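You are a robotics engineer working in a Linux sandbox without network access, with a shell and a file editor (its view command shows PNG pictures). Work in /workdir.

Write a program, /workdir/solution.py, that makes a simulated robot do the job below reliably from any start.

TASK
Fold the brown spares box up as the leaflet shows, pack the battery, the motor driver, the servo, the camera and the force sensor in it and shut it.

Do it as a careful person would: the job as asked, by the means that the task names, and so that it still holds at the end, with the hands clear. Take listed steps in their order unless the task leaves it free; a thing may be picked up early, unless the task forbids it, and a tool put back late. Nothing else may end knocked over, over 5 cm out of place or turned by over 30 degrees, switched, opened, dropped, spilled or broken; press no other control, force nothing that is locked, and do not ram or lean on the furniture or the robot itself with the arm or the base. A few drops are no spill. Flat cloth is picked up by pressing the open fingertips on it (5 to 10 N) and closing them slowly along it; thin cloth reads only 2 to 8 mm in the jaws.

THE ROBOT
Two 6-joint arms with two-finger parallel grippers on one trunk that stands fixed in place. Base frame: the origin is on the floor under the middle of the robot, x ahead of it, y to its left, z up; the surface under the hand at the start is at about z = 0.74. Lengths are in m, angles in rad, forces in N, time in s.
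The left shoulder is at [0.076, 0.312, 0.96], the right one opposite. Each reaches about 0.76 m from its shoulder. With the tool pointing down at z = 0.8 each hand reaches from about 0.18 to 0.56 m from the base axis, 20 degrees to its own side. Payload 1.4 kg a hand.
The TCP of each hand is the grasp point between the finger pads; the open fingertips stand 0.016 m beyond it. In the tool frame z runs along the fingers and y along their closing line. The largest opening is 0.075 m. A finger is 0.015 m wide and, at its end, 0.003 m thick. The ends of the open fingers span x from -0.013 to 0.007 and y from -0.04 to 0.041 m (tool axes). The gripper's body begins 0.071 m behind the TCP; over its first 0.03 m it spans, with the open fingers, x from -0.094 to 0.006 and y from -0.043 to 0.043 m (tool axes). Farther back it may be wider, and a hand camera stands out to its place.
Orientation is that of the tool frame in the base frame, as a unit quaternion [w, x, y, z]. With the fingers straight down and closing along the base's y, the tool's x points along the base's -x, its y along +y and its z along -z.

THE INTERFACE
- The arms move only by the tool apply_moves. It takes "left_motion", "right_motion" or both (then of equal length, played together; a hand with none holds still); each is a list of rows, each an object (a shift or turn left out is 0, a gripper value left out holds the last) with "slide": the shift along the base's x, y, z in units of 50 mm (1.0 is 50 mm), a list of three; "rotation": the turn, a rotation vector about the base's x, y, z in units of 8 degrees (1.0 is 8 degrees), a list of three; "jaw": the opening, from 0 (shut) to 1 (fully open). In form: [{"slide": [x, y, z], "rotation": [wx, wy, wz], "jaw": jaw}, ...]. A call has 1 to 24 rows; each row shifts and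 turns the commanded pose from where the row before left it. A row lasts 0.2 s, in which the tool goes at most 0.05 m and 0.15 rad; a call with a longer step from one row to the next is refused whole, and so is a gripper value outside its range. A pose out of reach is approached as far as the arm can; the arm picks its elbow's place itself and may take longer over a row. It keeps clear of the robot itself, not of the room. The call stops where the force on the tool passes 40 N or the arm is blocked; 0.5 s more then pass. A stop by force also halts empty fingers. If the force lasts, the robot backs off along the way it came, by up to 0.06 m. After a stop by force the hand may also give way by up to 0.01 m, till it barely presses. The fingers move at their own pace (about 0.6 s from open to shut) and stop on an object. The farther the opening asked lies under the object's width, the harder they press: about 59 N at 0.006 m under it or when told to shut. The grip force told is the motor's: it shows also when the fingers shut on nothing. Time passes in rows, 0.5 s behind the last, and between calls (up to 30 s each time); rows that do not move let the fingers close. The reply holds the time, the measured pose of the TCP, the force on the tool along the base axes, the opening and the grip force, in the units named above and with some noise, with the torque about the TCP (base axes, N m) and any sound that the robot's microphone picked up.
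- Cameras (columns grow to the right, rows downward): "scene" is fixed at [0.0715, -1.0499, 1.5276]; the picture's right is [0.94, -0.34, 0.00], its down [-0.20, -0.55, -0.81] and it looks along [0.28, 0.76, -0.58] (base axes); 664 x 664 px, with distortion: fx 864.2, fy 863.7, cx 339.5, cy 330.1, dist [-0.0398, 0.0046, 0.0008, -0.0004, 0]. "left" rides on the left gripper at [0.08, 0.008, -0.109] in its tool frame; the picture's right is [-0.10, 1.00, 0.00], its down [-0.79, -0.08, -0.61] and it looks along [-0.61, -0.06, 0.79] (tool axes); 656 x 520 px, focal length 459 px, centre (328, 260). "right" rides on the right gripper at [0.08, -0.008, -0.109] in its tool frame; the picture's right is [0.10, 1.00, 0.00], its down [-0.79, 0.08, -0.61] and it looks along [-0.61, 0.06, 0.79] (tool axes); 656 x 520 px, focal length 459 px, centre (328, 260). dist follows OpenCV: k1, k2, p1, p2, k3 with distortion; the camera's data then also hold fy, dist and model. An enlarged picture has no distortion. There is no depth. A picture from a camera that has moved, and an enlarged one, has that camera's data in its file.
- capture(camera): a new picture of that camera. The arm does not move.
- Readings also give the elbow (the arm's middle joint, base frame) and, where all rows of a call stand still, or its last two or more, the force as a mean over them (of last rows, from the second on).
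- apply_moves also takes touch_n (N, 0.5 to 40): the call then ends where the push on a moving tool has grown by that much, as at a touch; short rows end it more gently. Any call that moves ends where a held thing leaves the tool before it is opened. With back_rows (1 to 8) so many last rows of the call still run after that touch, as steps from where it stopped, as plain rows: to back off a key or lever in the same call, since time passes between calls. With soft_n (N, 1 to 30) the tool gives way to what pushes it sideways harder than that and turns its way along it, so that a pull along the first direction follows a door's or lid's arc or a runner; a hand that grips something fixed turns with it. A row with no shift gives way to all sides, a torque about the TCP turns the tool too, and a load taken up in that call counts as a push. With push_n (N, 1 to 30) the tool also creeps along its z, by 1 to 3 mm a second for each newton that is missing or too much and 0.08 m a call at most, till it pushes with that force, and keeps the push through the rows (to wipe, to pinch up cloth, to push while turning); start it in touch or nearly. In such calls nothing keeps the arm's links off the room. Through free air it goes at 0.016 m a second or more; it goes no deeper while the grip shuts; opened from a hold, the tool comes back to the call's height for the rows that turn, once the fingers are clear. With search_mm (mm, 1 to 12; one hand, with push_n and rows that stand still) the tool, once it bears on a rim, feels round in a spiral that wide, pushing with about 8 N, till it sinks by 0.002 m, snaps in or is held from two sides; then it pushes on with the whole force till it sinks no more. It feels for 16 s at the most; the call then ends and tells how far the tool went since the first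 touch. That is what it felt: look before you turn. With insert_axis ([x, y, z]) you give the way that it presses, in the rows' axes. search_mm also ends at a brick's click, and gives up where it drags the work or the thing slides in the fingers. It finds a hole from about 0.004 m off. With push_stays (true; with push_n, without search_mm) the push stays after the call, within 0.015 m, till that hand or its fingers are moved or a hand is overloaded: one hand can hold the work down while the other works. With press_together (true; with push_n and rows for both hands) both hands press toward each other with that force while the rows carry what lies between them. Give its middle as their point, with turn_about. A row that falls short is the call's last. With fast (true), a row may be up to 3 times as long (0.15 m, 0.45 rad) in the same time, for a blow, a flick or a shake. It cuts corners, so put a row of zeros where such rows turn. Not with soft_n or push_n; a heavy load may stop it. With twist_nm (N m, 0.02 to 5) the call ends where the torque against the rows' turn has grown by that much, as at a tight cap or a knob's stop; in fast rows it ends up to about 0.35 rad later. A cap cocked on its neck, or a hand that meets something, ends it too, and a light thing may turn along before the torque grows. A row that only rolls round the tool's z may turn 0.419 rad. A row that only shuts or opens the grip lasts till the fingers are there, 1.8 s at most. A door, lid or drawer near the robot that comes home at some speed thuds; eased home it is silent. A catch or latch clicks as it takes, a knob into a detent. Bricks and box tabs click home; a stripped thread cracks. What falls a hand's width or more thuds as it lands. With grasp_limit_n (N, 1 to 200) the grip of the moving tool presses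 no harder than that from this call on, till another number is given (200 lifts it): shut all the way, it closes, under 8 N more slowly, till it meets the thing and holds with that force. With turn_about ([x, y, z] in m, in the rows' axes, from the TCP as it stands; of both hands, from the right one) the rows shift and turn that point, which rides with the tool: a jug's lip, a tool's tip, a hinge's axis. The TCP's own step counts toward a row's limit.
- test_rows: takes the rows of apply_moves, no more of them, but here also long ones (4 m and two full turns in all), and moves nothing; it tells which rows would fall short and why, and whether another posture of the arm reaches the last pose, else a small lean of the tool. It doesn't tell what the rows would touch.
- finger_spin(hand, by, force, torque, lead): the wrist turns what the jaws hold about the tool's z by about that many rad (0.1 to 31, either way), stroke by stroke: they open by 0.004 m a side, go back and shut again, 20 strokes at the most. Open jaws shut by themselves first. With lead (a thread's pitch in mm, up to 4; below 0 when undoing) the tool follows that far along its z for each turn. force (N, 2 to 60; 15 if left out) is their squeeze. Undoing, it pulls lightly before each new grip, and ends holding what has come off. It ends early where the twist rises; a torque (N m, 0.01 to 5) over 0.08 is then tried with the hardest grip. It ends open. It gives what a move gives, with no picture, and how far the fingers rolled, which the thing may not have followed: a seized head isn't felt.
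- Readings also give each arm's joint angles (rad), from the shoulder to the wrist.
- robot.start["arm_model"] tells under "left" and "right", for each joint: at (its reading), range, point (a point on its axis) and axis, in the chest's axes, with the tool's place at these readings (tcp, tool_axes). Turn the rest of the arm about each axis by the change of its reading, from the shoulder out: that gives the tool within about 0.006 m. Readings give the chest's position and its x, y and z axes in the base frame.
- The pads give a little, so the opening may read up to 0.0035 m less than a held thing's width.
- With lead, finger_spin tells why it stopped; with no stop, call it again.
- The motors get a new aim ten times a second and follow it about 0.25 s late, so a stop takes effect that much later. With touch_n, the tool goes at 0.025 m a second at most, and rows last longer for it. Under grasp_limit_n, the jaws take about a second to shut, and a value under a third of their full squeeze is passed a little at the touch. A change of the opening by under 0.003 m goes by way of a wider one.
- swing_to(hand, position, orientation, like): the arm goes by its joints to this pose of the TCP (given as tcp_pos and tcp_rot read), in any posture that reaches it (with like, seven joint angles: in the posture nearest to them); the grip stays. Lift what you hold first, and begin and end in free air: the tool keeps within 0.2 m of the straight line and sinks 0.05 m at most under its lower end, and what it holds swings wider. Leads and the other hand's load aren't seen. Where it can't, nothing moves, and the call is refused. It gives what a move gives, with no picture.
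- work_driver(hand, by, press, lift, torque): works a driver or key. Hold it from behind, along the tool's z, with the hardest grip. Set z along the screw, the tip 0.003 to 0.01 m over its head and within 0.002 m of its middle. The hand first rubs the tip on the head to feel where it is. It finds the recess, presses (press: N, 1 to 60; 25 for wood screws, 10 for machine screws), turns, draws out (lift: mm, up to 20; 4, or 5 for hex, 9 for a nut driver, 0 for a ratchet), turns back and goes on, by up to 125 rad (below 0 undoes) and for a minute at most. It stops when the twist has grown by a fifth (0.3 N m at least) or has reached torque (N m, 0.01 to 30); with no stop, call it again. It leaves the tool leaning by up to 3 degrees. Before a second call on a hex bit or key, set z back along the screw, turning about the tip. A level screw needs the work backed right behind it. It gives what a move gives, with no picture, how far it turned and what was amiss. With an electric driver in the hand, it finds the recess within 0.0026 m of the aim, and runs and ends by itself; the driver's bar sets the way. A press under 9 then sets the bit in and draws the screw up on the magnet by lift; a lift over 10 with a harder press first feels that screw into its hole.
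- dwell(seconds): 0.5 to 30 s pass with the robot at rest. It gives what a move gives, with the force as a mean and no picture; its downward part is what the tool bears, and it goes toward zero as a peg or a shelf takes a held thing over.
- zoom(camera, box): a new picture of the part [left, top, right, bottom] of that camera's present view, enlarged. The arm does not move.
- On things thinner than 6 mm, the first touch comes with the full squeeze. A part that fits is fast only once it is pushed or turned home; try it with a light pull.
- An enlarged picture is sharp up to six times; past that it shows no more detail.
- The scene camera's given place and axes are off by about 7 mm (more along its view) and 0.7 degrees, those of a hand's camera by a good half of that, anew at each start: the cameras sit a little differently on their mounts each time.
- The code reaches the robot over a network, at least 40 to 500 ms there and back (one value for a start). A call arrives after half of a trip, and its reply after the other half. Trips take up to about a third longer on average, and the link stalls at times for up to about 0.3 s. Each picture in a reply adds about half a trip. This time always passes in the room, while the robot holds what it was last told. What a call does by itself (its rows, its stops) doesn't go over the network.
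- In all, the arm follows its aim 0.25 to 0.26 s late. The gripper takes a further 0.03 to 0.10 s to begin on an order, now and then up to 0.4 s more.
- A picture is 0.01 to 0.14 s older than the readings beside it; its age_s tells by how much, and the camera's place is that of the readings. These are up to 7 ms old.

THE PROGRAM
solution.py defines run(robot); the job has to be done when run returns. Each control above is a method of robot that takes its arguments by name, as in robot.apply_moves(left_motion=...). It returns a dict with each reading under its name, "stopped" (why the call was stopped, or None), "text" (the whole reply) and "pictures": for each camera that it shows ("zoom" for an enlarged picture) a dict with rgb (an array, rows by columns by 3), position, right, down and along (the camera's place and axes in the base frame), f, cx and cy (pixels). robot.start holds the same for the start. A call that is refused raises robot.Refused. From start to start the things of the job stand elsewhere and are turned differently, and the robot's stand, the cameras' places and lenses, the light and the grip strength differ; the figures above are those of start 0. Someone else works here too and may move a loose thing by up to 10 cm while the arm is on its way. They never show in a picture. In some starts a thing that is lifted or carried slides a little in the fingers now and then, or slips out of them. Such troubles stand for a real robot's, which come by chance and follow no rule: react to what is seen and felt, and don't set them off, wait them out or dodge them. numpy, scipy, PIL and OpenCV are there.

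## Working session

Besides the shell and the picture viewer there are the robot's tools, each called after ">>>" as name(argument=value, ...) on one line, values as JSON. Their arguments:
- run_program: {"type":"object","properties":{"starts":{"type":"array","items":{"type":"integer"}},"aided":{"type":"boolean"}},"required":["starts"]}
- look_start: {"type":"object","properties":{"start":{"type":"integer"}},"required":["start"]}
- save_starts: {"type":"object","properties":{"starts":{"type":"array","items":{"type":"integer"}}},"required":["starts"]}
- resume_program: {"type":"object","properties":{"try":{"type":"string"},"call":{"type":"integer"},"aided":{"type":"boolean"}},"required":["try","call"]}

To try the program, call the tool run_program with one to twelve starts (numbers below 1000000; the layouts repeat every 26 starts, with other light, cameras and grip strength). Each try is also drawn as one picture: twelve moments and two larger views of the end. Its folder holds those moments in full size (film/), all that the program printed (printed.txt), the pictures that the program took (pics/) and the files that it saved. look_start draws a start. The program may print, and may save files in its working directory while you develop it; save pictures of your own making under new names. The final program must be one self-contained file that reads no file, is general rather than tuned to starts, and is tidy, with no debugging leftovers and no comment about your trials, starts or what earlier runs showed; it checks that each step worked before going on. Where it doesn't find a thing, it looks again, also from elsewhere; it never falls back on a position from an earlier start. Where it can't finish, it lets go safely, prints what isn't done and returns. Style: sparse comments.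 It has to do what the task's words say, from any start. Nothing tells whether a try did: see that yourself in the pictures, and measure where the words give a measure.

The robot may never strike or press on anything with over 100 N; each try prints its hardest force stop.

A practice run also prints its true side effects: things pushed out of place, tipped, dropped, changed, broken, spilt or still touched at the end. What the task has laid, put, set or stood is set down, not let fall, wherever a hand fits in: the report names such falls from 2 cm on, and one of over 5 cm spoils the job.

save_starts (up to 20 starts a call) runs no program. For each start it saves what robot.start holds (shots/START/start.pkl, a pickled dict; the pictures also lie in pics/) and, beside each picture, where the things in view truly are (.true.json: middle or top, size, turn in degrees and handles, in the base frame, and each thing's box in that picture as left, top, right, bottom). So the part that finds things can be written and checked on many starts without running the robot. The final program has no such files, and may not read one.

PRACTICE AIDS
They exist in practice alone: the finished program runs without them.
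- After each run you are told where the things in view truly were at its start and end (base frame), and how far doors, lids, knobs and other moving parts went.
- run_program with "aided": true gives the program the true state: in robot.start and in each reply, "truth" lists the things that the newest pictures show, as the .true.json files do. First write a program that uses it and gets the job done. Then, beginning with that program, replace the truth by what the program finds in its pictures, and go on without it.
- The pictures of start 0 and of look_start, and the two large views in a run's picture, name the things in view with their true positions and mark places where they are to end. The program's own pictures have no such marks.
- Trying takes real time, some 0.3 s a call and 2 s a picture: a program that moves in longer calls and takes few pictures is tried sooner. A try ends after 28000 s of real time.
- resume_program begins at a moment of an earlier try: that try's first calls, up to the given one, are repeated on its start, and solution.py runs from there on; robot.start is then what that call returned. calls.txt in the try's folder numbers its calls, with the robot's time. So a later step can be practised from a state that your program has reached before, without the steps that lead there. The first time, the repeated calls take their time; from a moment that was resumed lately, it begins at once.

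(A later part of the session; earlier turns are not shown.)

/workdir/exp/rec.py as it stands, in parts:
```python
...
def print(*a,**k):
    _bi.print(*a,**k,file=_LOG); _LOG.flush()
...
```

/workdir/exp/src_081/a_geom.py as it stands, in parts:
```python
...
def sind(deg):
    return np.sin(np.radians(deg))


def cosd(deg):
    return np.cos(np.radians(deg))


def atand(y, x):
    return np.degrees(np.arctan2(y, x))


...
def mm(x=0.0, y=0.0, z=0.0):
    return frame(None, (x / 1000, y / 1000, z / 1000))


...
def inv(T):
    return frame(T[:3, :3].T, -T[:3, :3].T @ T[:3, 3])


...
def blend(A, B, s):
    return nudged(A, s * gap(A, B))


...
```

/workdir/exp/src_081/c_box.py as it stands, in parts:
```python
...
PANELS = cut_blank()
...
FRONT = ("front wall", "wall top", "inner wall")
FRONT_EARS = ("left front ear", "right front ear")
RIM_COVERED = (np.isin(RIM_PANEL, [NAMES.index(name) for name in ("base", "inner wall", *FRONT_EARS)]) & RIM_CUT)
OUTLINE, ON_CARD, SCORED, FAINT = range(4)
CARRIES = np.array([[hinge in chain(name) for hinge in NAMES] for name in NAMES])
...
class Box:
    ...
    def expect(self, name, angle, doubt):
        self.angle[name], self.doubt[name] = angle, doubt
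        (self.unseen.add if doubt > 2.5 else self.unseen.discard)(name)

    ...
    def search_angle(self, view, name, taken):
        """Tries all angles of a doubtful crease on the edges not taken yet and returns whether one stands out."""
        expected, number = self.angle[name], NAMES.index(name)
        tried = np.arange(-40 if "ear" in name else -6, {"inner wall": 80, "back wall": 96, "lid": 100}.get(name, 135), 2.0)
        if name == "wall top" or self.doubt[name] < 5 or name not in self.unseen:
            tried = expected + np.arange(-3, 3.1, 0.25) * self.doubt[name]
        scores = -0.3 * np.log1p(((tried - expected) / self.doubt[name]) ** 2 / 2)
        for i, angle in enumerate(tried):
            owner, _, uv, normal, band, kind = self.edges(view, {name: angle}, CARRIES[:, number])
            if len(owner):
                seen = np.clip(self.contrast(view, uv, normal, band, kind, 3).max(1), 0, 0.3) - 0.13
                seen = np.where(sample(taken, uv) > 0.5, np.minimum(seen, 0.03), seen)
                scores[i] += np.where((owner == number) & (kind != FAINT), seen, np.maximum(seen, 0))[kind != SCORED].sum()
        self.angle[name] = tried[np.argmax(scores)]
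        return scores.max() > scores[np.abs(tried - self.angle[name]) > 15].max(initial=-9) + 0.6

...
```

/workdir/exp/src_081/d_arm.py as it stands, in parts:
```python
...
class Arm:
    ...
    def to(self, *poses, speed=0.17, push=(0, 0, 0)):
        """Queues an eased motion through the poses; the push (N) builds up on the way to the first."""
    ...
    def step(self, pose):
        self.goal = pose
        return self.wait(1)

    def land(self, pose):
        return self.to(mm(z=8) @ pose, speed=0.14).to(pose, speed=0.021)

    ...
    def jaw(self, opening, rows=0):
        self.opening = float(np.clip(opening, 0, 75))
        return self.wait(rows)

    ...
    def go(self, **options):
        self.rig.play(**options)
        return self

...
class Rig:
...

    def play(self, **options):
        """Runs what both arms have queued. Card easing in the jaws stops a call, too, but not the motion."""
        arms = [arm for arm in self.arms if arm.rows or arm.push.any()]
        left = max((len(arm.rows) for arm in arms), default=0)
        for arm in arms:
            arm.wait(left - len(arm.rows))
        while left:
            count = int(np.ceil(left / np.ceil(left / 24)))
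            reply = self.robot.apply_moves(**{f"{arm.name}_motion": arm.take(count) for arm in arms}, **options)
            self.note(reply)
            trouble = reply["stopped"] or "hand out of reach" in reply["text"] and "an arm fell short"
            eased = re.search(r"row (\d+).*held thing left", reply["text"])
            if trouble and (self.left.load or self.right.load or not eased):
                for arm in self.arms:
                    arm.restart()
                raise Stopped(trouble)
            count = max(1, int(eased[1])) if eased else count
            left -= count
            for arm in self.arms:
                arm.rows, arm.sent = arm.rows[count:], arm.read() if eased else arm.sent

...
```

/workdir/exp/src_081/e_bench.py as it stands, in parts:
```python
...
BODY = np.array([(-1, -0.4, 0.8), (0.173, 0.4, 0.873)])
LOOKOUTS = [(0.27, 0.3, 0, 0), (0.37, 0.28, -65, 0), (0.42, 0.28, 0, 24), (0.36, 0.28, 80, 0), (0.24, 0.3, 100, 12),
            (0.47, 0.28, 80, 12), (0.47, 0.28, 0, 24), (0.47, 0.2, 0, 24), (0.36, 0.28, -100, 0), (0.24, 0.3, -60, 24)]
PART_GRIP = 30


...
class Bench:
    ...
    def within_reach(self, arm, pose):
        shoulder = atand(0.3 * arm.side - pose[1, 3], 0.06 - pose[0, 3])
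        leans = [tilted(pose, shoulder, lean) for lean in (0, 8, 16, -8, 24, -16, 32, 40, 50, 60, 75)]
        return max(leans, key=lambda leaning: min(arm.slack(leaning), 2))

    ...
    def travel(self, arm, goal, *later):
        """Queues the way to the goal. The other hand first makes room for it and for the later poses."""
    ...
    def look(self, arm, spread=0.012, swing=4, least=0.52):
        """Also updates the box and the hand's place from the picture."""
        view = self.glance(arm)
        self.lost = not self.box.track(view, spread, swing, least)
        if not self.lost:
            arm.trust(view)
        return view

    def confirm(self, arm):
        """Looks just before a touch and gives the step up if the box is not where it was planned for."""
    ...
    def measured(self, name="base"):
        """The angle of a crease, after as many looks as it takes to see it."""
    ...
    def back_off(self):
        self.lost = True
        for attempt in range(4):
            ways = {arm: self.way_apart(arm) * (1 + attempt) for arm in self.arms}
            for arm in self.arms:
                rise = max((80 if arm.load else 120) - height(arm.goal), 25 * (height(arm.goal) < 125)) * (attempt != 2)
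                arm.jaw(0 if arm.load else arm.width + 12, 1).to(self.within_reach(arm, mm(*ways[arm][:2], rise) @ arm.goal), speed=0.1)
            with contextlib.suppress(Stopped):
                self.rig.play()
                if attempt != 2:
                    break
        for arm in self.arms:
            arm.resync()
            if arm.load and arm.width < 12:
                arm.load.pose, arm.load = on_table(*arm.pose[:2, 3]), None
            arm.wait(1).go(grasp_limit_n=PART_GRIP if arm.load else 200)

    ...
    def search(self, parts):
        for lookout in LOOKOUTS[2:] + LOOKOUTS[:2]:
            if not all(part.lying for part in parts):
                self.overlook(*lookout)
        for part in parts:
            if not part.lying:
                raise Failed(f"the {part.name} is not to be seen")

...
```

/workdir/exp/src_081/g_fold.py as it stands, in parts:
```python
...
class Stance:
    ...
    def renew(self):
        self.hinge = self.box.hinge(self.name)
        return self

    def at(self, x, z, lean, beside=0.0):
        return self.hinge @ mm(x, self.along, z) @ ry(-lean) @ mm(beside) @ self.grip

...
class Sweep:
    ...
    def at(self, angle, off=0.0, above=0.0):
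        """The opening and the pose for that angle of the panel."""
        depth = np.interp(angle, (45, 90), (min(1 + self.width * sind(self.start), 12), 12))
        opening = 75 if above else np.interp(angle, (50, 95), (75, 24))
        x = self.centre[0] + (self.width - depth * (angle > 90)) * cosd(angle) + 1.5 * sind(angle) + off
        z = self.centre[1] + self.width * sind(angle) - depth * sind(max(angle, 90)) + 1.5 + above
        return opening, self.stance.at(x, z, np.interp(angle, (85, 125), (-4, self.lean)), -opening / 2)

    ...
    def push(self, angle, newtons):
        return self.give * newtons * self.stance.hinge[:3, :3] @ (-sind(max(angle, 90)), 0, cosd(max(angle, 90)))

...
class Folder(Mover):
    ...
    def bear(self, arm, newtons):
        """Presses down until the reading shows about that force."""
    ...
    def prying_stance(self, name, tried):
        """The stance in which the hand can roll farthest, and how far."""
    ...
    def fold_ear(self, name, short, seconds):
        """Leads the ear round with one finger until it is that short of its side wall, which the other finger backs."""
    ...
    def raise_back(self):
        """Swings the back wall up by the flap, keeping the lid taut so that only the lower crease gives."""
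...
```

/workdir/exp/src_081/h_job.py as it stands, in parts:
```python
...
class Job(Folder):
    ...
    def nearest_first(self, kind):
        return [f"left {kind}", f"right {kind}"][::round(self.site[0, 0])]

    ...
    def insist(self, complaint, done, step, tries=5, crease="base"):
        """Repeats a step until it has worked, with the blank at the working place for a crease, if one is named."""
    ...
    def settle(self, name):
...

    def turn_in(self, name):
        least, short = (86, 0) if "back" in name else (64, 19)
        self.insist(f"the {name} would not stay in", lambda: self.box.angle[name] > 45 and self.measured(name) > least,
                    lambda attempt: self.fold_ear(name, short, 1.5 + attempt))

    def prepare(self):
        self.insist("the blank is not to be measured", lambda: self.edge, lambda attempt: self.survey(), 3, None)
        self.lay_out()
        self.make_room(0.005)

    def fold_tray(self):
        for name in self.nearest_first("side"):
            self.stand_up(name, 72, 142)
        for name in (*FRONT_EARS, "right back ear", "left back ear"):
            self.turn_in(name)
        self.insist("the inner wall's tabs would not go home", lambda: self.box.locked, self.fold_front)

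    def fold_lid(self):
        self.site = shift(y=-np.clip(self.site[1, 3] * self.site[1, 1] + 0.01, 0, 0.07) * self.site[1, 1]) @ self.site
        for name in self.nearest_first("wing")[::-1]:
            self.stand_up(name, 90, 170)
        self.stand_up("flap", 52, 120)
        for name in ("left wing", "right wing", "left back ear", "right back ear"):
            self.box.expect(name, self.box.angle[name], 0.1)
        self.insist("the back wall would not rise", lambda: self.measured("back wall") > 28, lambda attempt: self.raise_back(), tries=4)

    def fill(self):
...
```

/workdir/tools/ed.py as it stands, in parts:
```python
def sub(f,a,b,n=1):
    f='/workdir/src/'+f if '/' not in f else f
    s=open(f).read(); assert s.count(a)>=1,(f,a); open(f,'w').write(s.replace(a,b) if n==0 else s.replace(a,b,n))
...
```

View /workdir/v/a.png

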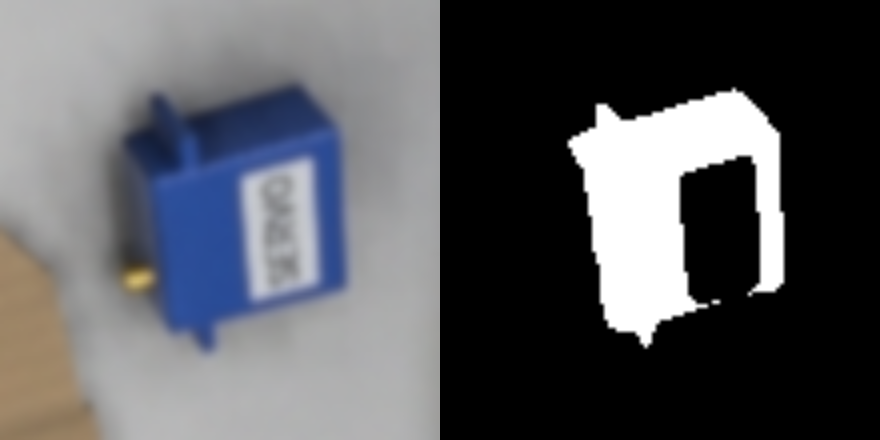

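```bash
cd /workdir && ./py - <<'E'
import sys;sys.path.insert(0,'tools')
from ed import *
sub('d_arm.py','''        """Runs what both arms have queued. Card easing in the jaws stops a call, too, but not the motion."""
        arms = [arm for arm in self.arms if arm.rows or arm.push.any()]
''','''        """Runs what both arms have queued. Card easing in the jaws or one jolt on a pinning hand stops a call, but not the motion."""
        arms = [arm for arm in self.arms if arm.rows or arm.push.any()]
        pinning = [arm.name for arm in arms if arm is prying or not arm.rows]
''')
sub('d_arm.py','def play(self, **options):','def play(self, prying=None, **options):')
sub('d_arm.py','''            eased = re.search(r"row (\\d+).*held thing left", reply["text"])
''','''            eased = re.search(rf"row (\\d+)(.*held thing left| \\(({'|'.join(pinning)}) hand\\): the force)", reply["text"])
            if eased and eased[3]:
                pinning.remove(eased[3])
''')
sub('e_bench.py','''                arm.jaw(0 if arm.load else arm.width + 12, 1).to(self.within_reach(arm, mm(*ways[arm][:2], rise) @ arm.goal), speed=0.1)
''','''                clear = self.within_reach(arm, mm(*ways[arm][:2], rise) @ arm.goal)
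                # Springy card follows the opening fingers, so they open all the way before they rise far.
                arm.jaw(0 if arm.load else arm.width + 22, 1).to(blend(arm.goal, clear, 0.12), speed=0.1)
                arm.jaw(0 if arm.load else 75, 3).to(clear, speed=0.1)
''')
sub('e_bench.py','''LOOKOUTS = [(0.27, 0.3, 0, 0), (0.37, 0.28, -65, 0), (0.42, 0.28, 0, 24), (0.36, 0.28, 80, 0), (0.24, 0.3, 100, 12),
            (0.47, 0.28, 80, 12), (0.47, 0.28, 0, 24), (0.47, 0.2, 0, 24), (0.36, 0.28, -100, 0), (0.24, 0.3, -60, 24)]
''','''LOOKOUTS = [(0.27, 0.3, 0, 0), (0.37, 0.28, -65, 0), (0.42, 0.28, 0, 24), (0.36, 0.28, 80, 0), (0.24, 0.3, 100, 12),
            (0.47, 0.28, 80, 12), (0.47, 0.28, 0, 24), (0.47, 0.2, 0, 24), (0.36, 0.28, -100, 0), (0.24, 0.3, -60, 24),
            (0.29, 0.2, -80, 0), (0.27, 0.17, 0, 0), (0.33, 0.2, 110, 0)]
''')
sub('c_box.py','"back wall": 96, "lid": 100}','"back wall": 96, "lid": 100, "flap": 100}')
sub('c_box.py','''FRONT_EARS = ("left front ear", "right front ear")
''','''FRONT_EARS = ("left front ear", "right front ear")
BACK_EARS = ("right back ear", "left back ear")
''')
sub('h_job.py','(*FRONT_EARS, "right back ear", "left back ear")','FRONT_EARS + BACK_EARS')
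sub('h_job.py','''        for name in ("left wing", "right wing", "left back ear", "right back ear"):
            self.box.expect(name, self.box.angle[name], 0.1)
        self.insist("the back wall would not rise", lambda: self.measured("back wall") > 28, lambda attempt: self.raise_back(), tries=4)
''','''        for name in BACK_EARS:
            self.box.expect(name, self.box.angle[name], 6)
        for name in BACK_EARS:
            self.turn_in(name, 83)
        for name in ("left wing", "right wing", *BACK_EARS):
            self.box.expect(name, self.box.angle[name], 0.1)
        self.insist("the back wall would not rise", lambda: self.measured("back wall") + self.box.angle["lid"] / 2 > 28,
                    lambda attempt: self.raise_back(), tries=4)
''')
sub('h_job.py','''    def turn_in(self, name):
        least, short = (86, 0) if "back" in name else (64, 19)
''','''    def turn_in(self, name, least):
''')
sub('h_job.py','self.fold_ear(name, short, 1.5 + attempt)','self.fold_ear(name, 19 if name in FRONT_EARS else 0, 1.5 + attempt)')
sub('h_job.py','''            self.turn_in(name)
''','''            self.turn_in(name, 64 if name in FRONT_EARS else 86)
''')
E
cat > exp/pry3.py <<'E'
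TMAX=900
def tell(*a): pass
VAR={'A':(3.5,-2.5,-2.5,23,30,1),'B':(3.5,-2.5,-0.5,23,30,1),'C':(3.5,-2.5,1.5,23,30,1),'D':(2.5,-1.5,-1.5,23,30,1),'E':(3.5,-2.5,-1.5,23,30,0),'F':(3.5,-2.5,-0.5,23,23,1)}
def pry3(self,name,tried,v):
    dip,r1,r2,press,force,wait=VAR[v];R=self.rig.robot
    width,(stance,lean)=PANELS[name].width,self.prying_stance(name,tried);arm=stance.arm
    self.confirm(self.travel(arm.jaw(75), stance.at(width - 32, 28, -4), stance.at(width - 70, 1.5, lean, 36)))
    a0=R.ang[name]
    self.bear(arm.land(stance.renew().at(width - 32, 0.5, -dip)), press)
    arm.jaw(width + 4).step(stance.at(width - 32, 0, r1)).wait(1 if r2!=r1 else 2)
    if r2!=r1: arm.wait(2).step(stance.at(width-32,0,r2))
    arm.go(grasp_limit_n=14)
    w0=arm.width;F0=arm.force[2];n0=R.n
    heel, behind = width - 32 - arm.width / 2, arm.width - width
    arm.jaw(width - 12, wait)
    for roll in ((6,12) if wait else (0,2,6,12)):
        span = np.sqrt(width ** 2 - (behind * sind(roll)) ** 2) + behind * cosd(roll)
        arm.step(stance.at(heel, 1 - roll / 16, roll, span / 2))
    st=''
    try: arm.go(prying=arm,grasp_limit_n=force)
    except Stopped: st='STOP'
    print('X',v,name.replace(' ','_'),arm.name,f'a0={a0:.1f} w0={w0:.0f} F0={F0:.0f} a={R.ang[name]:.0f} w={arm.width:.0f} calls={R.n-n0}',st)
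    now = inv(stance.hinge) @ arm.pose
    lean = atand(now[0, 2], -now[2, 2])
    heel, arm.push = now[0, 3] * 1000 - arm.width / 2 * cosd(lean), np.array([0, 0, -4.0])
    for o in (55,65,75): arm.jaw(o).step(stance.at(heel,2.5,lean,o/2-1))
    arm.to(stance.at(width - 32, 28, -4)).go(grasp_limit_n=200)
    self.look(arm,0.025,6)
    return arm
def run(robot):
    j=Job(robot);j.prepare()
    name=j.nearest_first('side')[1];k=int(abs(robot.start['left_tcp_pos'][0])*1e4)%6;tried=[]
    for i in range(18):
        try:
            j.settle(name)
            arm=pry3(j,name,tried,'ABCDEF'[(i+k)%6])
            if i==11: tried=[arm]*2
        except Stopped as e: print('STOPPED',e);j.back_off()
E
./mk pry3
```

```text
(no output)
```

>>> run_program(starts=[30,55,46,21,16,17,35,32], aided=true)

```text
start 30: the program ran to its end; ended at 478 s after 214 calls; force stops 1, the hardest at 40 N; side effects: none; picture: runs/082_start30/film.png
truly, at the start (base frame, m): brown spares box middle [0.374, -0.024, 0.741], turned 1.0 degrees; battery middle [0.25, 0.385, 0.749], turned -69.0 degrees; brown spares box inside top [0.374, -0.022, 0.743], turned 1.0 degrees; motor driver middle [0.376, 0.497, 0.749], turned 169.0 degrees; servo middle [0.215, -0.185, 0.75], turned 145.0 degrees; camera middle [0.387, -0.269, 0.75], turned -10.0 degrees; force sensor middle [0.597, 0.242, 0.749], turned -163.0 degrees; brown spares box left side middle [0.258, -0.026, 0.741], turned to 0.0 degrees (shut 90.0, open 0.0); brown spares box left front ear middle [0.261, -0.139, 0.741], turned to -0.0 degrees (shut 90.0, open 0.0); brown spares box left back ear middle [0.256, 0.084, 0.741], turned to 0.0 degrees (shut 90.0, open 0.0); brown spares box front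 wall middle [0.377, -0.134, 0.741], turned to -0.0 degrees (shut 90.0, open 0.0); brown spares box back wall middle [0.371, 0.087, 0.741], turned to -0.0 degrees (shut 90.0, open 0.0); brown spares box wall top middle [0.377, -0.162, 0.741], turned to -0.0 degrees (shut 90.0, open 0.0); brown spares box inner wall middle [0.378, -0.189, 0.741], turned to 0.0 degrees (shut 90.0, open 0.0); brown spares box left lid wing middle [0.263, 0.193, 0.741], turned to 0.0 degrees (shut 90.0, open 0.0); brown spares box lid flap middle [0.366, 0.294, 0.741], turned to 0.0 degrees (shut 90.0, open 0.0)
truly, at the end (base frame, m): brown spares box middle [0.355, 0.043, 0.742], turned -2.0 degrees; battery middle [0.257, 0.451, 0.749], turned 1.0 degrees; brown spares box inside top [0.355, 0.045, 0.743], turned -2.0 degrees; motor driver middle [0.376, 0.497, 0.749], turned 169.0 degrees; servo middle [0.215, -0.185, 0.75], turned 145.0 degrees; camera middle [0.387, -0.269, 0.75], turned -10.0 degrees; force sensor middle [0.597, 0.242, 0.749], turned -163.0 degrees; brown spares box right side middle [0.471, 0.038, 0.745], turned to 8.1 degrees (shut 90.0, open 0.0); brown spares box lid middle [0.364, 0.259, 0.741], turned to 0.0 degrees (shut 90.0, open 0.0); brown spares box right front ear middle [0.466, -0.074, 0.745], turned to 0.1 degrees (shut 90.0, open 0.0); brown spares box right back ear middle [0.475, 0.148, 0.745], turned to 0.3 degrees (shut 90.0, open 0.0); brown spares box lid flap middle [0.368, 0.36, 0.742], turned to 0.3 degrees (shut 90.0, open 0.0); brown spares box right lid wing middle [0.47, 0.258, 0.742], turned to 0.3 degrees (shut 90.0, open 0.0); brown spares box left lid wing middle [0.259, 0.267, 0.742], turned to 0.2 degrees (shut 90.0, open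 0.0); brown spares box front wall middle [0.351, -0.068, 0.742], turned to 0.2 degrees (shut 90.0, open 0.0); brown spares box back wall middle [0.36, 0.154, 0.742], turned to -0.0 degrees (shut 90.0, open 0.0)
truly, parts that move: brown spares box left side turns from 90 (shut) to 0 (open) degrees: 0 at the start, 0 to 0.2 on the way, 0.2 at the end; brown spares box left front ear turns from 90 (shut) to 0 (open) degrees: -0 at the start, -0 to -0 on the way, -0 at the end; brown spares box left back ear turns from 90 (shut) to 0 (open) degrees: 0 at the start, 0 to 0.5 on the way, 0.4 at the end; brown spares box front wall turns from 90 (shut) to 0 (open) degrees: -0 at the start, -0 to 0.9 on the way, 0.2 at the end; brown spares box back wall turns from 90 (shut) to 0 (open) degrees: -0 at the start, -0 to 0.4 on the way, -0 at the end; brown spares box wall top turns from 90 (shut) to 0 (open) degrees: -0 at the start, -0.2 to -0 on the way, -0 at the end; brown spares box inner wall turns from 90 (shut) to 0 (open) degrees: 0 at the start, -0.3 to 0 on the way, -0.2 at the end; brown spares box left lid wing turns from 90 (shut) to 0 (open) degrees: 0 at the start, 0 to 0.2 on the way, 0.2 at the end

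start 55: the program ran to its end; ended at 471 s after 241 calls; force stops 1, the hardest at 40 N; side effects: none; picture: runs/082_start55/film.png
truly, at the start (base frame, m): brown spares box middle [0.538, -0.122, 0.741], turned 37.0 degrees; battery middle [0.425, 0.28, 0.749], turned 21.0 degrees; brown spares box inside top [0.537, -0.12, 0.743], turned 37.0 degrees; motor driver middle [0.615, 0.308, 0.749], turned 154.0 degrees; servo middle [0.366, -0.368, 0.75], turned -116.0 degrees; camera middle [0.355, -0.26, 0.75], turned -77.0 degrees; force sensor middle [0.669, 0.179, 0.749], turned 52.0 degrees; brown spares box left back ear middle [0.38, -0.104, 0.741], turned to 0.0 degrees (shut 90.0, open 0.0); brown spares box left side middle [0.446, -0.192, 0.741], turned to 0.0 degrees (shut 90.0, open 0.0); brown spares box left lid wing middle [0.321, -0.011, 0.741], turned to 0.0 degrees (shut 90.0, open 0.0); brown spares box back wall middle [0.471, -0.033, 0.741], turned to -0.0 degrees (shut 90.0, open 0.0); brown spares box left front ear middle [0.514, -0.281, 0.741], turned to -0.0 degrees (shut 90.0, open 0.0); brown spares box lid middle [0.408, 0.051, 0.741], turned to 0.0 degrees (shut 90.0, open 0.0); brown spares box lid flap middle [0.347, 0.131, 0.741], turned to 0.0 degrees (shut 90.0, open 0.0); brown spares box front wall middle [0.605, -0.21, 0.741], turned to -0.0 degrees (shut 90.0, open 0.0); brown spares box wall top middle [0.622, -0.232, 0.741], turned to -0.0 degrees (shut 90.0, open 0.0)
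truly, at the end (base frame, m): brown spares box middle [0.35, 0.033, 0.741], turned -4.0 degrees; battery middle [0.551, 0.392, 0.749], turned 119.0 degrees; brown spares box inside top [0.35, 0.035, 0.743], turned -4.0 degrees; servo middle [0.366, -0.368, 0.75], turned -116.0 degrees; camera middle [0.355, -0.26, 0.75], turned -77.0 degrees; force sensor middle [0.669, 0.179, 0.749], turned 52.0 degrees; brown spares box right side middle [0.465, 0.025, 0.745], turned to 8.1 degrees (shut 90.0, open 0.0); brown spares box lid middle [0.365, 0.249, 0.742], turned to -0.0 degrees (shut 90.0, open 0.0); brown spares box right front ear middle [0.457, -0.087, 0.745], turned to -0.1 degrees (shut 90.0, open 0.0); brown spares box right back ear middle [0.473, 0.135, 0.745], turned to 0.1 degrees (shut 90.0, open 0.0); brown spares box lid flap middle [0.373, 0.35, 0.742], turned to 0.1 degrees (shut 90.0, open 0.0); brown spares box right lid wing middle [0.471, 0.244, 0.742], turned to 0.5 degrees (shut 90.0, open 0.0); brown spares box left lid wing middle [0.26, 0.26, 0.742], turned to 0.4 degrees (shut 90.0, open 0.0); brown spares box front wall middle [0.342, -0.077, 0.742], turned to 0.3 degrees (shut 90.0, open 0.0); brown spares box back wall middle [0.358, 0.144, 0.742], turned to 0.0 degrees (shut 90.0, open 0.0); brown spares box wall top middle [0.34, -0.105, 0.742], turned to 0.1 degrees (shut 90.0, open 0.0)
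truly, parts that move: brown spares box left back ear turns from 90 (shut) to 0 (open) degrees: 0 at the start, 0 to 0.2 on the way, 0 at the end; brown spares box left side turns from 90 (shut) to 0 (open) degrees: 0 at the start, 0 to 0.4 on the way, 0 at the end; brown spares box left lid wing turns from 90 (shut) to 0 (open) degrees: 0 at the start, 0 to 0.4 on the way, 0.4 at the end; brown spares box back wall turns from 90 (shut) to 0 (open) degrees: -0 at the start, -0.1 to 0.3 on the way, 0 at the end; brown spares box left front ear turns from 90 (shut) to 0 (open) degrees: -0 at the start, -0 to 0.2 on the way, 0.2 at the end; brown spares box lid turns from 90 (shut) to 0 (open) degrees: 0 at the start, -0.3 to 0 on the way, -0 at the end; brown spares box lid flap turns from 90 (shut) to 0 (open) degrees: 0 at the start, 0 to 0.2 on the way, 0.1 at the end; brown spares box front wall turns from 90 (shut) to 0 (open) degrees: -0 at the start, -0 to 0.7 on the way, 0.3 at the end

start 46: the program ran to its end; ended at 487 s after 244 calls; force stops 3, the hardest at 40 N; side effects: none; picture: runs/082_start46/film.png
truly, at the start (base frame, m): brown spares box middle [0.456, -0.011, 0.741], turned 8.0 degrees; battery middle [0.269, 0.323, 0.749], turned -176.0 degrees; brown spares box inside top [0.456, -0.009, 0.743], turned 8.0 degrees; motor driver middle [0.443, 0.396, 0.749], turned 84.0 degrees; servo middle [0.461, -0.289, 0.75], turned -29.0 degrees; camera middle [0.28, 0.029, 0.75], turned 176.0 degrees; force sensor middle [0.319, 0.475, 0.749], turned -61.0 degrees; brown spares box lid flap middle [0.413, 0.303, 0.741], turned to 0.0 degrees (shut 90.0, open 0.0); brown spares box left lid wing middle [0.321, 0.192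, 0.741], turned to 0.0 degrees (shut 90.0, open 0.0); brown spares box lid middle [0.426, 0.203, 0.741], turned to 0.0 degrees (shut 90.0, open 0.0); brown spares box right lid wing middle [0.531, 0.221, 0.741], turned to 0.0 degrees (shut 90.0, open 0.0); brown spares box left front ear middle [0.357, -0.138, 0.741], turned to -0.0 degrees (shut 90.0, open 0.0); brown spares box inner wall middle [0.479, -0.175, 0.741], turned to 0.0 degrees (shut 90.0, open 0.0); brown spares box left back ear middle [0.327, 0.082, 0.741], turned to 0.0 degrees (shut 90.0, open 0.0); brown spares box back wall middle [0.441, 0.099, 0.741], turned to -0.0 degrees (shut 90.0, open 0.0); brown spares box wall top middle [0.475, -0.148, 0.741], turned to -0.0 degrees (shut 90.0, open 0.0)
truly, at the end (base frame, m): brown spares box middle [0.351, 0.036, 0.741], turned -5.0 degrees; battery middle [0.53, 0.432, 0.749], turned -60.0 degrees; brown spares box inside top [0.352, 0.038, 0.743], turned -5.0 degrees; motor driver middle [0.43, 0.473, 0.749], turned 0.0 degrees; servo middle [0.461, -0.289, 0.75], turned -29.0 degrees; camera middle [0.573, 0.353, 0.75], turned 31.0 degrees; force sensor middle [0.319, 0.475, 0.749], turned -61.0 degrees; brown spares box right side middle [0.466, 0.026, 0.744], turned to 6.9 degrees (shut 90.0, open 0.0); brown spares box lid middle [0.371, 0.251, 0.742], turned to -0.0 degrees (shut 90.0, open 0.0); brown spares box right front ear middle [0.456, -0.086, 0.744], turned to -0.1 degrees (shut 90.0, open 0.0); brown spares box right back ear middle [0.476, 0.135, 0.745], turned to 0.3 degrees (shut 90.0, open 0.0); brown spares box lid flap middle [0.38, 0.352, 0.742], turned to 0.1 degrees (shut 90.0, open 0.0); brown spares box right lid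 wing middle [0.476, 0.245, 0.742], turned to 0.4 degrees (shut 90.0, open 0.0); brown spares box left lid wing middle [0.266, 0.264, 0.742], turned to 0.2 degrees (shut 90.0, open 0.0); brown spares box front wall middle [0.341, -0.074, 0.742], turned to 0.3 degrees (shut 90.0, open 0.0); brown spares box back wall middle [0.361, 0.146, 0.742], turned to 0.0 degrees (shut 90.0, open 0.0)
truly, parts that move: brown spares box lid flap turns from 90 (shut) to 0 (open) degrees: 0 at the start, 0 to 0.1 on the way, 0.1 at the end; brown spares box left lid wing turns from 90 (shut) to 0 (open) degrees: 0 at the start, 0 to 0.2 on the way, 0.2 at the end; brown spares box lid turns from 90 (shut) to 0 (open) degrees: 0 at the start, -0.3 to 0 on the way, -0 at the end; brown spares box right lid wing turns from 90 (shut) to 0 (open) degrees: 0 at the start, 0 to 0.4 on the way, 0.4 at the end; brown spares box left front ear turns from 90 (shut) to 0 (open) degrees: -0 at the start, -0 to 0.2 on the way, 0.2 at the end; brown spares box inner wall turns from 90 (shut) to 0 (open) degrees: 0 at the start, -0.2 to 0 on the way, -0.1 at the end; brown spares box left back ear turns from 90 (shut) to 0 (open) degrees: 0 at the start, 0 to 0.4 on the way, 0.3 at the end; brown spares box back wall turns from 90 (shut) to 0 (open) degrees: -0 at the start, -0 to 0.3 on the way, 0 at the end

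start 21: the program ran to its end; ended at 521 s after 268 calls; force stops 3, the hardest at 40 N; side effects: none; picture: runs/082_start21/film.png
truly, at the start (base frame, m): brown spares box middle [0.541, -0.19, 0.741], turned 8.0 degrees; battery middle [0.35, -0.026, 0.749], turned 81.0 degrees; brown spares box inside top [0.541, -0.189, 0.743], turned 8.0 degrees; motor driver middle [0.45, 0.25, 0.749], turned 72.0 degrees; servo middle [0.413, -0.406, 0.75], turned -82.0 degrees; camera middle [0.355, -0.334, 0.75], turned -168.0 degrees; force sensor middle [0.398, 0.326, 0.749], turned 68.0 degrees; brown spares box left side middle [0.427, -0.206, 0.741], turned to 0.0 degrees (shut 90.0, open 0.0); brown spares box left front ear middle [0.442, -0.318, 0.741], turned to -0.0 degrees (shut 90.0, open 0.0); brown spares box left back ear middle [0.412, -0.097, 0.741], turned to 0.0 degrees (shut 90.0, open 0.0); brown spares box left lid wing middle [0.407, 0.012, 0.741], turned to 0.0 degrees (shut 90.0, open 0.0); brown spares box front wall middle [0.556, -0.3, 0.741], turned to -0.0 degrees (shut 90.0, open 0.0); brown spares box wall top middle [0.56, -0.327, 0.741], turned to -0.0 degrees (shut 90.0, open 0.0); brown spares box back wall middle [0.526, -0.081, 0.741], turned to -0.0 degrees (shut 90.0, open 0.0); brown spares box inner wall middle [0.564, -0.354, 0.741], turned to 0.0 degrees (shut 90.0, open 0.0); brown spares box lid flap middle [0.498, 0.124, 0.741], turned to 0.0 degrees (shut 90.0, open 0.0)
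truly, at the end (base frame, m): brown spares box middle [0.386, 0.039, 0.741], turned -4.0 degrees; battery middle [0.456, -0.262, 0.749], turned 2.0 degrees; brown spares box inside top [0.386, 0.041, 0.743], turned -4.0 degrees; motor driver middle [0.536, 0.434, 0.749], turned 119.0 degrees; servo middle [0.413, -0.406, 0.75], turned -82.0 degrees; camera middle [0.355, -0.334, 0.75], turned -168.0 degrees; force sensor middle [0.398, 0.455, 0.749], turned 68.0 degrees; brown spares box right side middle [0.502, 0.031, 0.744], turned to 6.5 degrees (shut 90.0, open 0.0); brown spares box right front ear middle [0.494, -0.081, 0.744], turned to 0.1 degrees (shut 90.0, open 0.0); brown spares box lid middle [0.401, 0.255, 0.742], turned to -0.0 degrees (shut 90.0, open 0.0); brown spares box lid flap middle [0.408, 0.356, 0.742], turned to 0.3 degrees (shut 90.0, open 0.0); brown spares box front wall middle [0.379, -0.072, 0.742], turned to 0.4 degrees (shut 90.0, open 0.0); brown spares box right lid wing middle [0.507, 0.251, 0.742], turned to 0.7 degrees (shut 90.0, open 0.0); brown spares box wall top middle [0.377, -0.099, 0.742], turned to 0.1 degrees (shut 90.0, open 0.0); brown spares box left lid wing middle [0.296, 0.265, 0.742], turned to 0.4 degrees (shut 90.0, open 0.0); brown spares box back wall middle [0.394, 0.15, 0.742], turned to 0.0 degrees (shut 90.0, open 0.0)
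truly, parts that move: brown spares box left side turns from 90 (shut) to 0 (open) degrees: 0 at the start, 0 to 0.3 on the way, 0.1 at the end; brown spares box left front ear turns from 90 (shut) to 0 (open) degrees: -0 at the start, -0.2 to -0 on the way, -0.2 at the end; brown spares box left back ear turns from 90 (shut) to 0 (open) degrees: 0 at the start, 0 to 0.2 on the way, 0 at the end; brown spares box left lid wing turns from 90 (shut) to 0 (open) degrees: 0 at the start, 0 to 0.5 on the way, 0.4 at the end; brown spares box front wall turns from 90 (shut) to 0 (open) degrees: -0 at the start, -0.1 to 0.8 on the way, 0.4 at the end; brown spares box wall top turns from 90 (shut) to 0 (open) degrees: -0 at the start, -0.2 to 0.1 on the way, 0.1 at the end; brown spares box back wall turns from 90 (shut) to 0 (open) degrees: -0 at the start, -0.1 to 0.4 on the way, 0 at the end; brown spares box inner wall turns from 90 (shut) to 0 (open) degrees: 0 at the start, -0.2 to 0.1 on the way, -0.1 at the end

start 16: the program ran to its end; ended at 551 s after 242 calls; force stops 2, the hardest at 40 N; side effects: none; picture: runs/082_start16/film.png
truly, at the start (base frame, m): brown spares box middle [0.377, -0.073, 0.741], turned 23.0 degrees; battery middle [0.489, 0.24, 0.749], turned 20.0 degrees; brown spares box inside top [0.377, -0.071, 0.743], turned 23.0 degrees; motor driver middle [0.4, 0.298, 0.749], turned 77.0 degrees; servo middle [0.384, -0.351, 0.75], turned -92.0 degrees; camera middle [0.577, -0.412, 0.75], turned 176.0 degrees; force sensor middle [0.481, 0.319, 0.749], turned -98.0 degrees; brown spares box left side middle [0.271, -0.119, 0.741], turned to 0.0 degrees (shut 90.0, open 0.0); brown spares box left front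 ear middle [0.316, -0.222, 0.741], turned to -0.0 degrees (shut 90.0, open 0.0); brown spares box front wall middle [0.421, -0.175, 0.741], turned to -0.0 degrees (shut 90.0, open 0.0); brown spares box left back ear middle [0.228, -0.017, 0.741], turned to 0.0 degrees (shut 90.0, open 0.0); brown spares box wall top middle [0.432, -0.2, 0.741], turned to -0.0 degrees (shut 90.0, open 0.0); brown spares box back wall middle [0.334, 0.029, 0.741], turned to -0.0 degrees (shut 90.0, open 0.0); brown spares box inner wall middle [0.442, -0.225, 0.741], turned to -0.0 degrees (shut 90.0, open 0.0); brown spares box lid middle [0.292, 0.126, 0.741], turned to -0.0 degrees (shut 90.0, open 0.0); brown spares box left lid wing middle [0.194, 0.087, 0.741], turned to 0.0 degrees (shut 90.0, open 0.0)
truly, at the end (base frame, m): brown spares box middle [0.35, 0.039, 0.741], turned -4.0 degrees; battery middle [0.544, 0.406, 0.749], turned 118.0 degrees; brown spares box inside top [0.35, 0.041, 0.743], turned -4.0 degrees; motor driver middle [0.403, 0.465, 0.749], turned 0.0 degrees; servo middle [0.384, -0.351, 0.75], turned -92.0 degrees; camera middle [0.577, -0.412, 0.75], turned 176.0 degrees; force sensor middle [0.309, 0.466, 0.749], turned -98.0 degrees; brown spares box right side middle [0.465, 0.031, 0.745], turned to 8.0 degrees (shut 90.0, open 0.0); brown spares box lid middle [0.366, 0.255, 0.742], turned to -0.0 degrees (shut 90.0, open 0.0); brown spares box right front ear middle [0.457, -0.081, 0.745], turned to -0.2 degrees (shut 90.0, open 0.0); brown spares box right back ear middle [0.473, 0.141, 0.745], turned to 0.0 degrees (shut 90.0, open 0.0); brown spares box lid flap middle [0.373, 0.355, 0.742], turned to 0.2 degrees (shut 90.0, open 0.0);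 brown spares box right lid wing middle [0.471, 0.25, 0.742], turned to 0.2 degrees (shut 90.0, open 0.0); brown spares box left lid wing middle [0.261, 0.265, 0.742], turned to 0.1 degrees (shut 90.0, open 0.0); brown spares box front wall middle [0.342, -0.072, 0.742], turned to 0.3 degrees (shut 90.0, open 0.0); brown spares box back wall middle [0.358, 0.149, 0.742], turned to 0.0 degrees (shut 90.0, open 0.0)
truly, parts that move: brown spares box left side turns from 90 (shut) to 0 (open) degrees: 0 at the start, 0 to 0.4 on the way, 0.3 at the end; brown spares box left front ear turns from 90 (shut) to 0 (open) degrees: -0 at the start, -0 to 0.3 on the way, 0.3 at the end; brown spares box front wall turns from 90 (shut) to 0 (open) degrees: -0 at the start, -0 to 0.7 on the way, 0.3 at the end; brown spares box left back ear turns from 90 (shut) to 0 (open) degrees: 0 at the start, 0 to 0.4 on the way, 0.3 at the end; brown spares box wall top turns from 90 (shut) to 0 (open) degrees: -0 at the start, -0.1 to -0 on the way, -0.1 at the end; brown spares box back wall turns from 90 (shut) to 0 (open) degrees: -0 at the start, -0 to 0.2 on the way, 0 at the end; brown spares box inner wall turns from 90 (shut) to 0 (open) degrees: -0 at the start, -0.2 to -0 on the way, -0.2 at the end; brown spares box lid turns from 90 (shut) to 0 (open) degrees: -0 at the start, -0.2 to -0 on the way, -0 at the end

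start 17: the program ran to its end; ended at 480 s after 244 calls; force stops 4, the hardest at 40 N; side effects: none; picture: runs/082_start17/film.png
truly, at the start (base frame, m): brown spares box middle [0.454, -0.093, 0.741], turned 33.0 degrees; battery middle [0.4, 0.306, 0.749], turned -160.0 degrees; brown spares box inside top [0.453, -0.092, 0.743], turned 33.0 degrees; motor driver middle [0.549, 0.275, 0.749], turned -176.0 degrees; servo middle [0.699, -0.293, 0.75], turned -63.0 degrees; camera middle [0.379, -0.36, 0.75], turned -106.0 degrees; force sensor middle [0.378, 0.397, 0.749], turned -128.0 degrees; brown spares box left front ear middle [0.418, -0.25, 0.741], turned to -0.0 degrees (shut 90.0, open 0.0); brown spares box left side middle [0.357, -0.155, 0.741], turned to 0.0 degrees (shut 90.0, open 0.0); brown spares box lid flap middle [0.283, 0.174, 0.741], turned to 0.0 degrees (shut 90.0, open 0.0); brown spares box inner wall middle [0.543, -0.232, 0.741], turned to -0.0 degrees (shut 90.0, open 0.0); brown spares box wall top middle [0.529, -0.209, 0.741], turned to -0.0 degrees (shut 90.0, open 0.0); brown spares box front wall middle [0.514, -0.186, 0.741], turned to -0.0 degrees (shut 90.0, open 0.0); brown spares box right lid wing middle [0.425, 0.149, 0.741], turned to 0.0 degrees (shut 90.0, open 0.0)
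truly, at the end (base frame, m): brown spares box middle [0.342, 0.037, 0.741], turned -5.0 degrees; battery middle [0.527, 0.403, 0.749], turned -91.0 degrees; brown spares box inside top [0.342, 0.039, 0.743], turned -5.0 degrees; motor driver middle [0.447, 0.466, 0.749], turned 61.0 degrees; servo middle [0.699, -0.293, 0.75], turned -63.0 degrees; camera middle [0.379, -0.36, 0.75], turned -106.0 degrees; force sensor middle [0.347, 0.467, 0.749], turned -128.0 degrees; brown spares box right side middle [0.457, 0.028, 0.745], turned to 7.6 degrees (shut 90.0, open 0.0); brown spares box lid middle [0.36, 0.253, 0.741], turned to -0.0 degrees (shut 90.0, open 0.0); brown spares box right front ear middle [0.447, -0.084, 0.745], turned to -0.1 degrees (shut 90.0, open 0.0); brown spares box right back ear middle [0.466, 0.138, 0.745], turned to 0.1 degrees (shut 90.0, open 0.0); brown spares box lid flap middle [0.369, 0.354, 0.742], turned to 0.2 degrees (shut 90.0, open 0.0); brown spares box right lid wing middle [0.466, 0.247, 0.742], turned to 0.4 degrees (shut 90.0, open 0.0); brown spares box front wall middle [0.332, -0.073, 0.742], turned to 0.4 degrees (shut 90.0, open 0.0); brown spares box left lid wing middle [0.255, 0.265, 0.742], turned to 0.1 degrees (shut 90.0, open 0.0); brown spares box back wall middle [0.351, 0.148, 0.741], turned to -0.0 degrees (shut 90.0, open 0.0)
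truly, parts that move: brown spares box left front ear turns from 90 (shut) to 0 (open) degrees: -0 at the start, -0.2 to 0.2 on the way, -0.2 at the end; brown spares box left side turns from 90 (shut) to 0 (open) degrees: 0 at the start, 0 to 0.4 on the way, -0 at the end; brown spares box lid flap turns from 90 (shut) to 0 (open) degrees: 0 at the start, 0 to 0.2 on the way, 0.2 at the end; brown spares box inner wall turns from 90 (shut) to 0 (open) degrees: -0 at the start, -0.3 to -0 on the way, -0.2 at the end; brown spares box wall top turns from 90 (shut) to 0 (open) degrees: -0 at the start, -0.2 to -0 on the way, -0.1 at the end; brown spares box front wall turns from 90 (shut) to 0 (open) degrees: -0 at the start, -0 to 0.8 on the way, 0.4 at the end; brown spares box right lid wing turns from 90 (shut) to 0 (open) degrees: 0 at the start, 0 to 0.4 on the way, 0.4 at the end; brown spares box lid turns from 90 (shut) to 0 (open) degrees: -0 at the start, -0.4 to -0 on the way, -0 at the end

start 35: the program ran to its end; ended at 433 s after 218 calls; force stops 8, the hardest at 40 N; side effects: none; picture: runs/082_start35/film.png
truly, at the start (base frame, m): brown spares box middle [0.382, 0.044, 0.741], turned 6.0 degrees; battery middle [0.258, 0.495, 0.749], turned 39.0 degrees; brown spares box inside top [0.381, 0.045, 0.743], turned 6.0 degrees; servo middle [0.228, -0.105, 0.75], turned -87.0 degrees; camera middle [0.234, -0.226, 0.75], turned 179.0 degrees; force sensor middle [0.52, 0.401, 0.749], turned -164.0 degrees; brown spares box left front ear middle [0.279, -0.081, 0.741], turned to -0.0 degrees (shut 90.0, open 0.0); brown spares box left side middle [0.267, 0.031, 0.741], turned to 0.0 degrees (shut 90.0, open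 0.0); brown spares box left lid wing middle [0.252, 0.25, 0.741], turned to 0.0 degrees (shut 90.0, open 0.0); brown spares box lid middle [0.357, 0.259, 0.741], turned to 0.0 degrees (shut 90.0, open 0.0); brown spares box lid flap middle [0.346, 0.359, 0.741], turned to 0.0 degrees (shut 90.0, open 0.0); brown spares box front wall middle [0.394, -0.066, 0.741], turned to -0.0 degrees (shut 90.0, open 0.0); brown spares box wall top middle [0.397, -0.094, 0.741], turned to -0.0 degrees (shut 90.0, open 0.0); brown spares box left back ear middle [0.254, 0.14, 0.741], turned to 0.0 degrees (shut 90.0, open 0.0); brown spares box inner wall middle [0.4, -0.12, 0.741], turned to 0.0 degrees (shut 90.0, open 0.0); brown spares box back wall middle [0.369, 0.154, 0.741], turned to -0.0 degrees (shut 90.0, open 0.0)
truly, at the end (base frame, m): brown spares box middle [0.34, 0.07, 0.741], turned -7.0 degrees; battery middle [0.258, 0.495, 0.749], turned 39.0 degrees; brown spares box inside top [0.34, 0.072, 0.743], turned -7.0 degrees; motor driver middle [0.364, 0.474, 0.749], turned -121.0 degrees; servo middle [0.453, -0.224, 0.75], turned 179.0 degrees; camera middle [0.234, -0.226, 0.75], turned 179.0 degrees; force sensor middle [0.52, 0.401, 0.749], turned -164.0 degrees; brown spares box right side middle [0.455, 0.057, 0.745], turned to 7.7 degrees (shut 90.0, open 0.0); brown spares box right front ear middle [0.442, -0.055, 0.745], turned to 0.0 degrees (shut 90.0, open 0.0); brown spares box lid middle [0.365, 0.285, 0.741], turned to -0.0 degrees (shut 90.0, open 0.0); brown spares box lid flap middle [0.377, 0.385, 0.742], turned to 0.1 degrees (shut 90.0, open 0.0); brown spares box right lid wing middle [0.47, 0.276, 0.742], turned to 0.5 degrees (shut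 90.0, open 0.0); brown spares box front wall middle [0.327, -0.04, 0.742], turned to 0.1 degrees (shut 90.0, open 0.0); brown spares box right back ear middle [0.467, 0.166, 0.745], turned to 0.3 degrees (shut 90.0, open 0.0); brown spares box left lid wing middle [0.261, 0.3, 0.742], turned to 0.1 degrees (shut 90.0, open 0.0); brown spares box back wall middle [0.353, 0.18, 0.741], turned to -0.0 degrees (shut 90.0, open 0.0)
truly, parts that move: brown spares box left front ear turns from 90 (shut) to 0 (open) degrees: -0 at the start, -0 to 0.4 on the way, 0.3 at the end; brown spares box left side turns from 90 (shut) to 0 (open) degrees: 0 at the start, 0 to 0.2 on the way, 0.2 at the end; brown spares box left lid wing turns from 90 (shut) to 0 (open) degrees: 0 at the start, 0 to 0.1 on the way, 0.1 at the end; brown spares box lid turns from 90 (shut) to 0 (open) degrees: 0 at the start, -0.3 to 0 on the way, -0 at the end; brown spares box lid flap turns from 90 (shut) to 0 (open) degrees: 0 at the start, 0 to 0.1 on the way, 0.1 at the end; brown spares box front wall turns from 90 (shut) to 0 (open) degrees: -0 at the start, -0 to 0.8 on the way, 0.1 at the end; brown spares box wall top turns from 90 (shut) to 0 (open) degrees: -0 at the start, -0.1 to 0.1 on the way, 0.1 at the end; brown spares box left back ear turns from 90 (shut) to 0 (open) degrees: 0 at the start, 0 to 0.3 on the way, 0.3 at the end

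start 32: the program ran to its end; ended at 510 s after 236 calls; force stops 4, the hardest at 40 N; side effects: none; picture: runs/082_start32/film.png
truly, at the start (base frame, m): brown spares box middle [0.493, -0.056, 0.741], turned 5.0 degrees; battery middle [0.562, 0.362, 0.749], turned 32.0 degrees; brown spares box inside top [0.493, -0.054, 0.743], turned 5.0 degrees; motor driver middle [0.703, 0.38, 0.749], turned 8.0 degrees; servo middle [0.323, -0.168, 0.75], turned 46.0 degrees; camera middle [0.313, -0.285, 0.75], turned -98.0 degrees; force sensor middle [0.356, 0.337, 0.749], turned 55.0 degrees; brown spares box left side middle [0.378, -0.065, 0.741], turned to 0.0 degrees (shut 90.0, open 0.0); brown spares box left back ear middle [0.369, 0.044, 0.741], turned to 0.0 degrees (shut 90.0, open 0.0); brown spares box left front ear middle [0.387, -0.177, 0.741], turned to -0.0 degrees (shut 90.0, open 0.0); brown spares box left lid wing middle [0.369, 0.154, 0.741], turned to 0.0 degrees (shut 90.0, open 0.0); brown spares box lid middle [0.475, 0.16, 0.741], turned to 0.0 degrees (shut 90.0, open 0.0); brown spares box back wall middle [0.484, 0.055, 0.741], turned to -0.0 degrees (shut 90.0, open 0.0); brown spares box lid flap middle [0.466, 0.26, 0.741], turned to 0.0 degrees (shut 90.0, open 0.0); brown spares box front wall middle [0.502, -0.166, 0.741], turned to -0.0 degrees (shut 90.0, open 0.0); brown spares box wall top middle [0.505, -0.193, 0.741], turned to -0.0 degrees (shut 90.0, open 0.0)
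truly, at the end (base frame, m): brown spares box middle [0.343, 0.039, 0.741], turned -4.0 degrees; battery middle [0.562, 0.362, 0.749], turned 32.0 degrees; brown spares box inside top [0.344, 0.04, 0.743], turned -4.0 degrees; motor driver middle [0.703, 0.38, 0.749], turned 8.0 degrees; servo middle [0.406, -0.277, 0.75], turned 1.0 degrees; camera middle [0.313, -0.285, 0.75], turned -98.0 degrees; force sensor middle [0.347, 0.458, 0.749], turned 55.0 degrees; brown spares box right side middle [0.458, 0.03, 0.745], turned to 8.1 degrees (shut 90.0, open 0.0); brown spares box lid middle [0.36, 0.254, 0.741], turned to -0.0 degrees (shut 90.0, open 0.0); brown spares box right front ear middle [0.45, -0.082, 0.745], turned to -0.0 degrees (shut 90.0, open 0.0); brown spares box right back ear middle [0.467, 0.14, 0.745], turned to 0.2 degrees (shut 90.0, open 0.0); brown spares box lid flap middle [0.368, 0.355, 0.742], turned to 0.3 degrees (shut 90.0, open 0.0); brown spares box right lid wing middle [0.466, 0.249, 0.742], turned to 0.4 degrees (shut 90.0, open 0.0); brown spares box left lid wing middle [0.255, 0.266, 0.742], turned to 0.3 degrees (shut 90.0, open 0.0); brown spares box back wall middle [0.352, 0.149, 0.741], turned to -0.0 degrees (shut 90.0, open 0.0); brown spares box front wall middle [0.335, -0.072, 0.742], turned to 0.6 degrees (shut 90.0, open 0.0)
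truly, parts that move: brown spares box left side turns from 90 (shut) to 0 (open) degrees: 0 at the start, -0.1 to 0.2 on the way, -0.1 at the end; brown spares box left back ear turns from 90 (shut) to 0 (open) degrees: 0 at the start, 0 to 0.2 on the way, 0.2 at the end; brown spares box left front ear turns from 90 (shut) to 0 (open) degrees: -0 at the start, -0 to 0.2 on the way, 0.1 at the end; brown spares box left lid wing turns from 90 (shut) to 0 (open) degrees: 0 at the start, 0 to 0.3 on the way, 0.3 at the end; brown spares box lid turns from 90 (shut) to 0 (open) degrees: 0 at the start, -0.4 to 0 on the way, -0 at the end; brown spares box back wall turns from 90 (shut) to 0 (open) degrees: -0 at the start, -0 to 0.3 on the way, -0 at the end; brown spares box lid flap turns from 90 (shut) to 0 (open) degrees: 0 at the start, 0 to 0.4 on the way, 0.3 at the end; brown spares box front wall turns from 90 (shut) to 0 (open) degrees: -0 at the start, -0 to 1 on the way, 0.6 at the end
```

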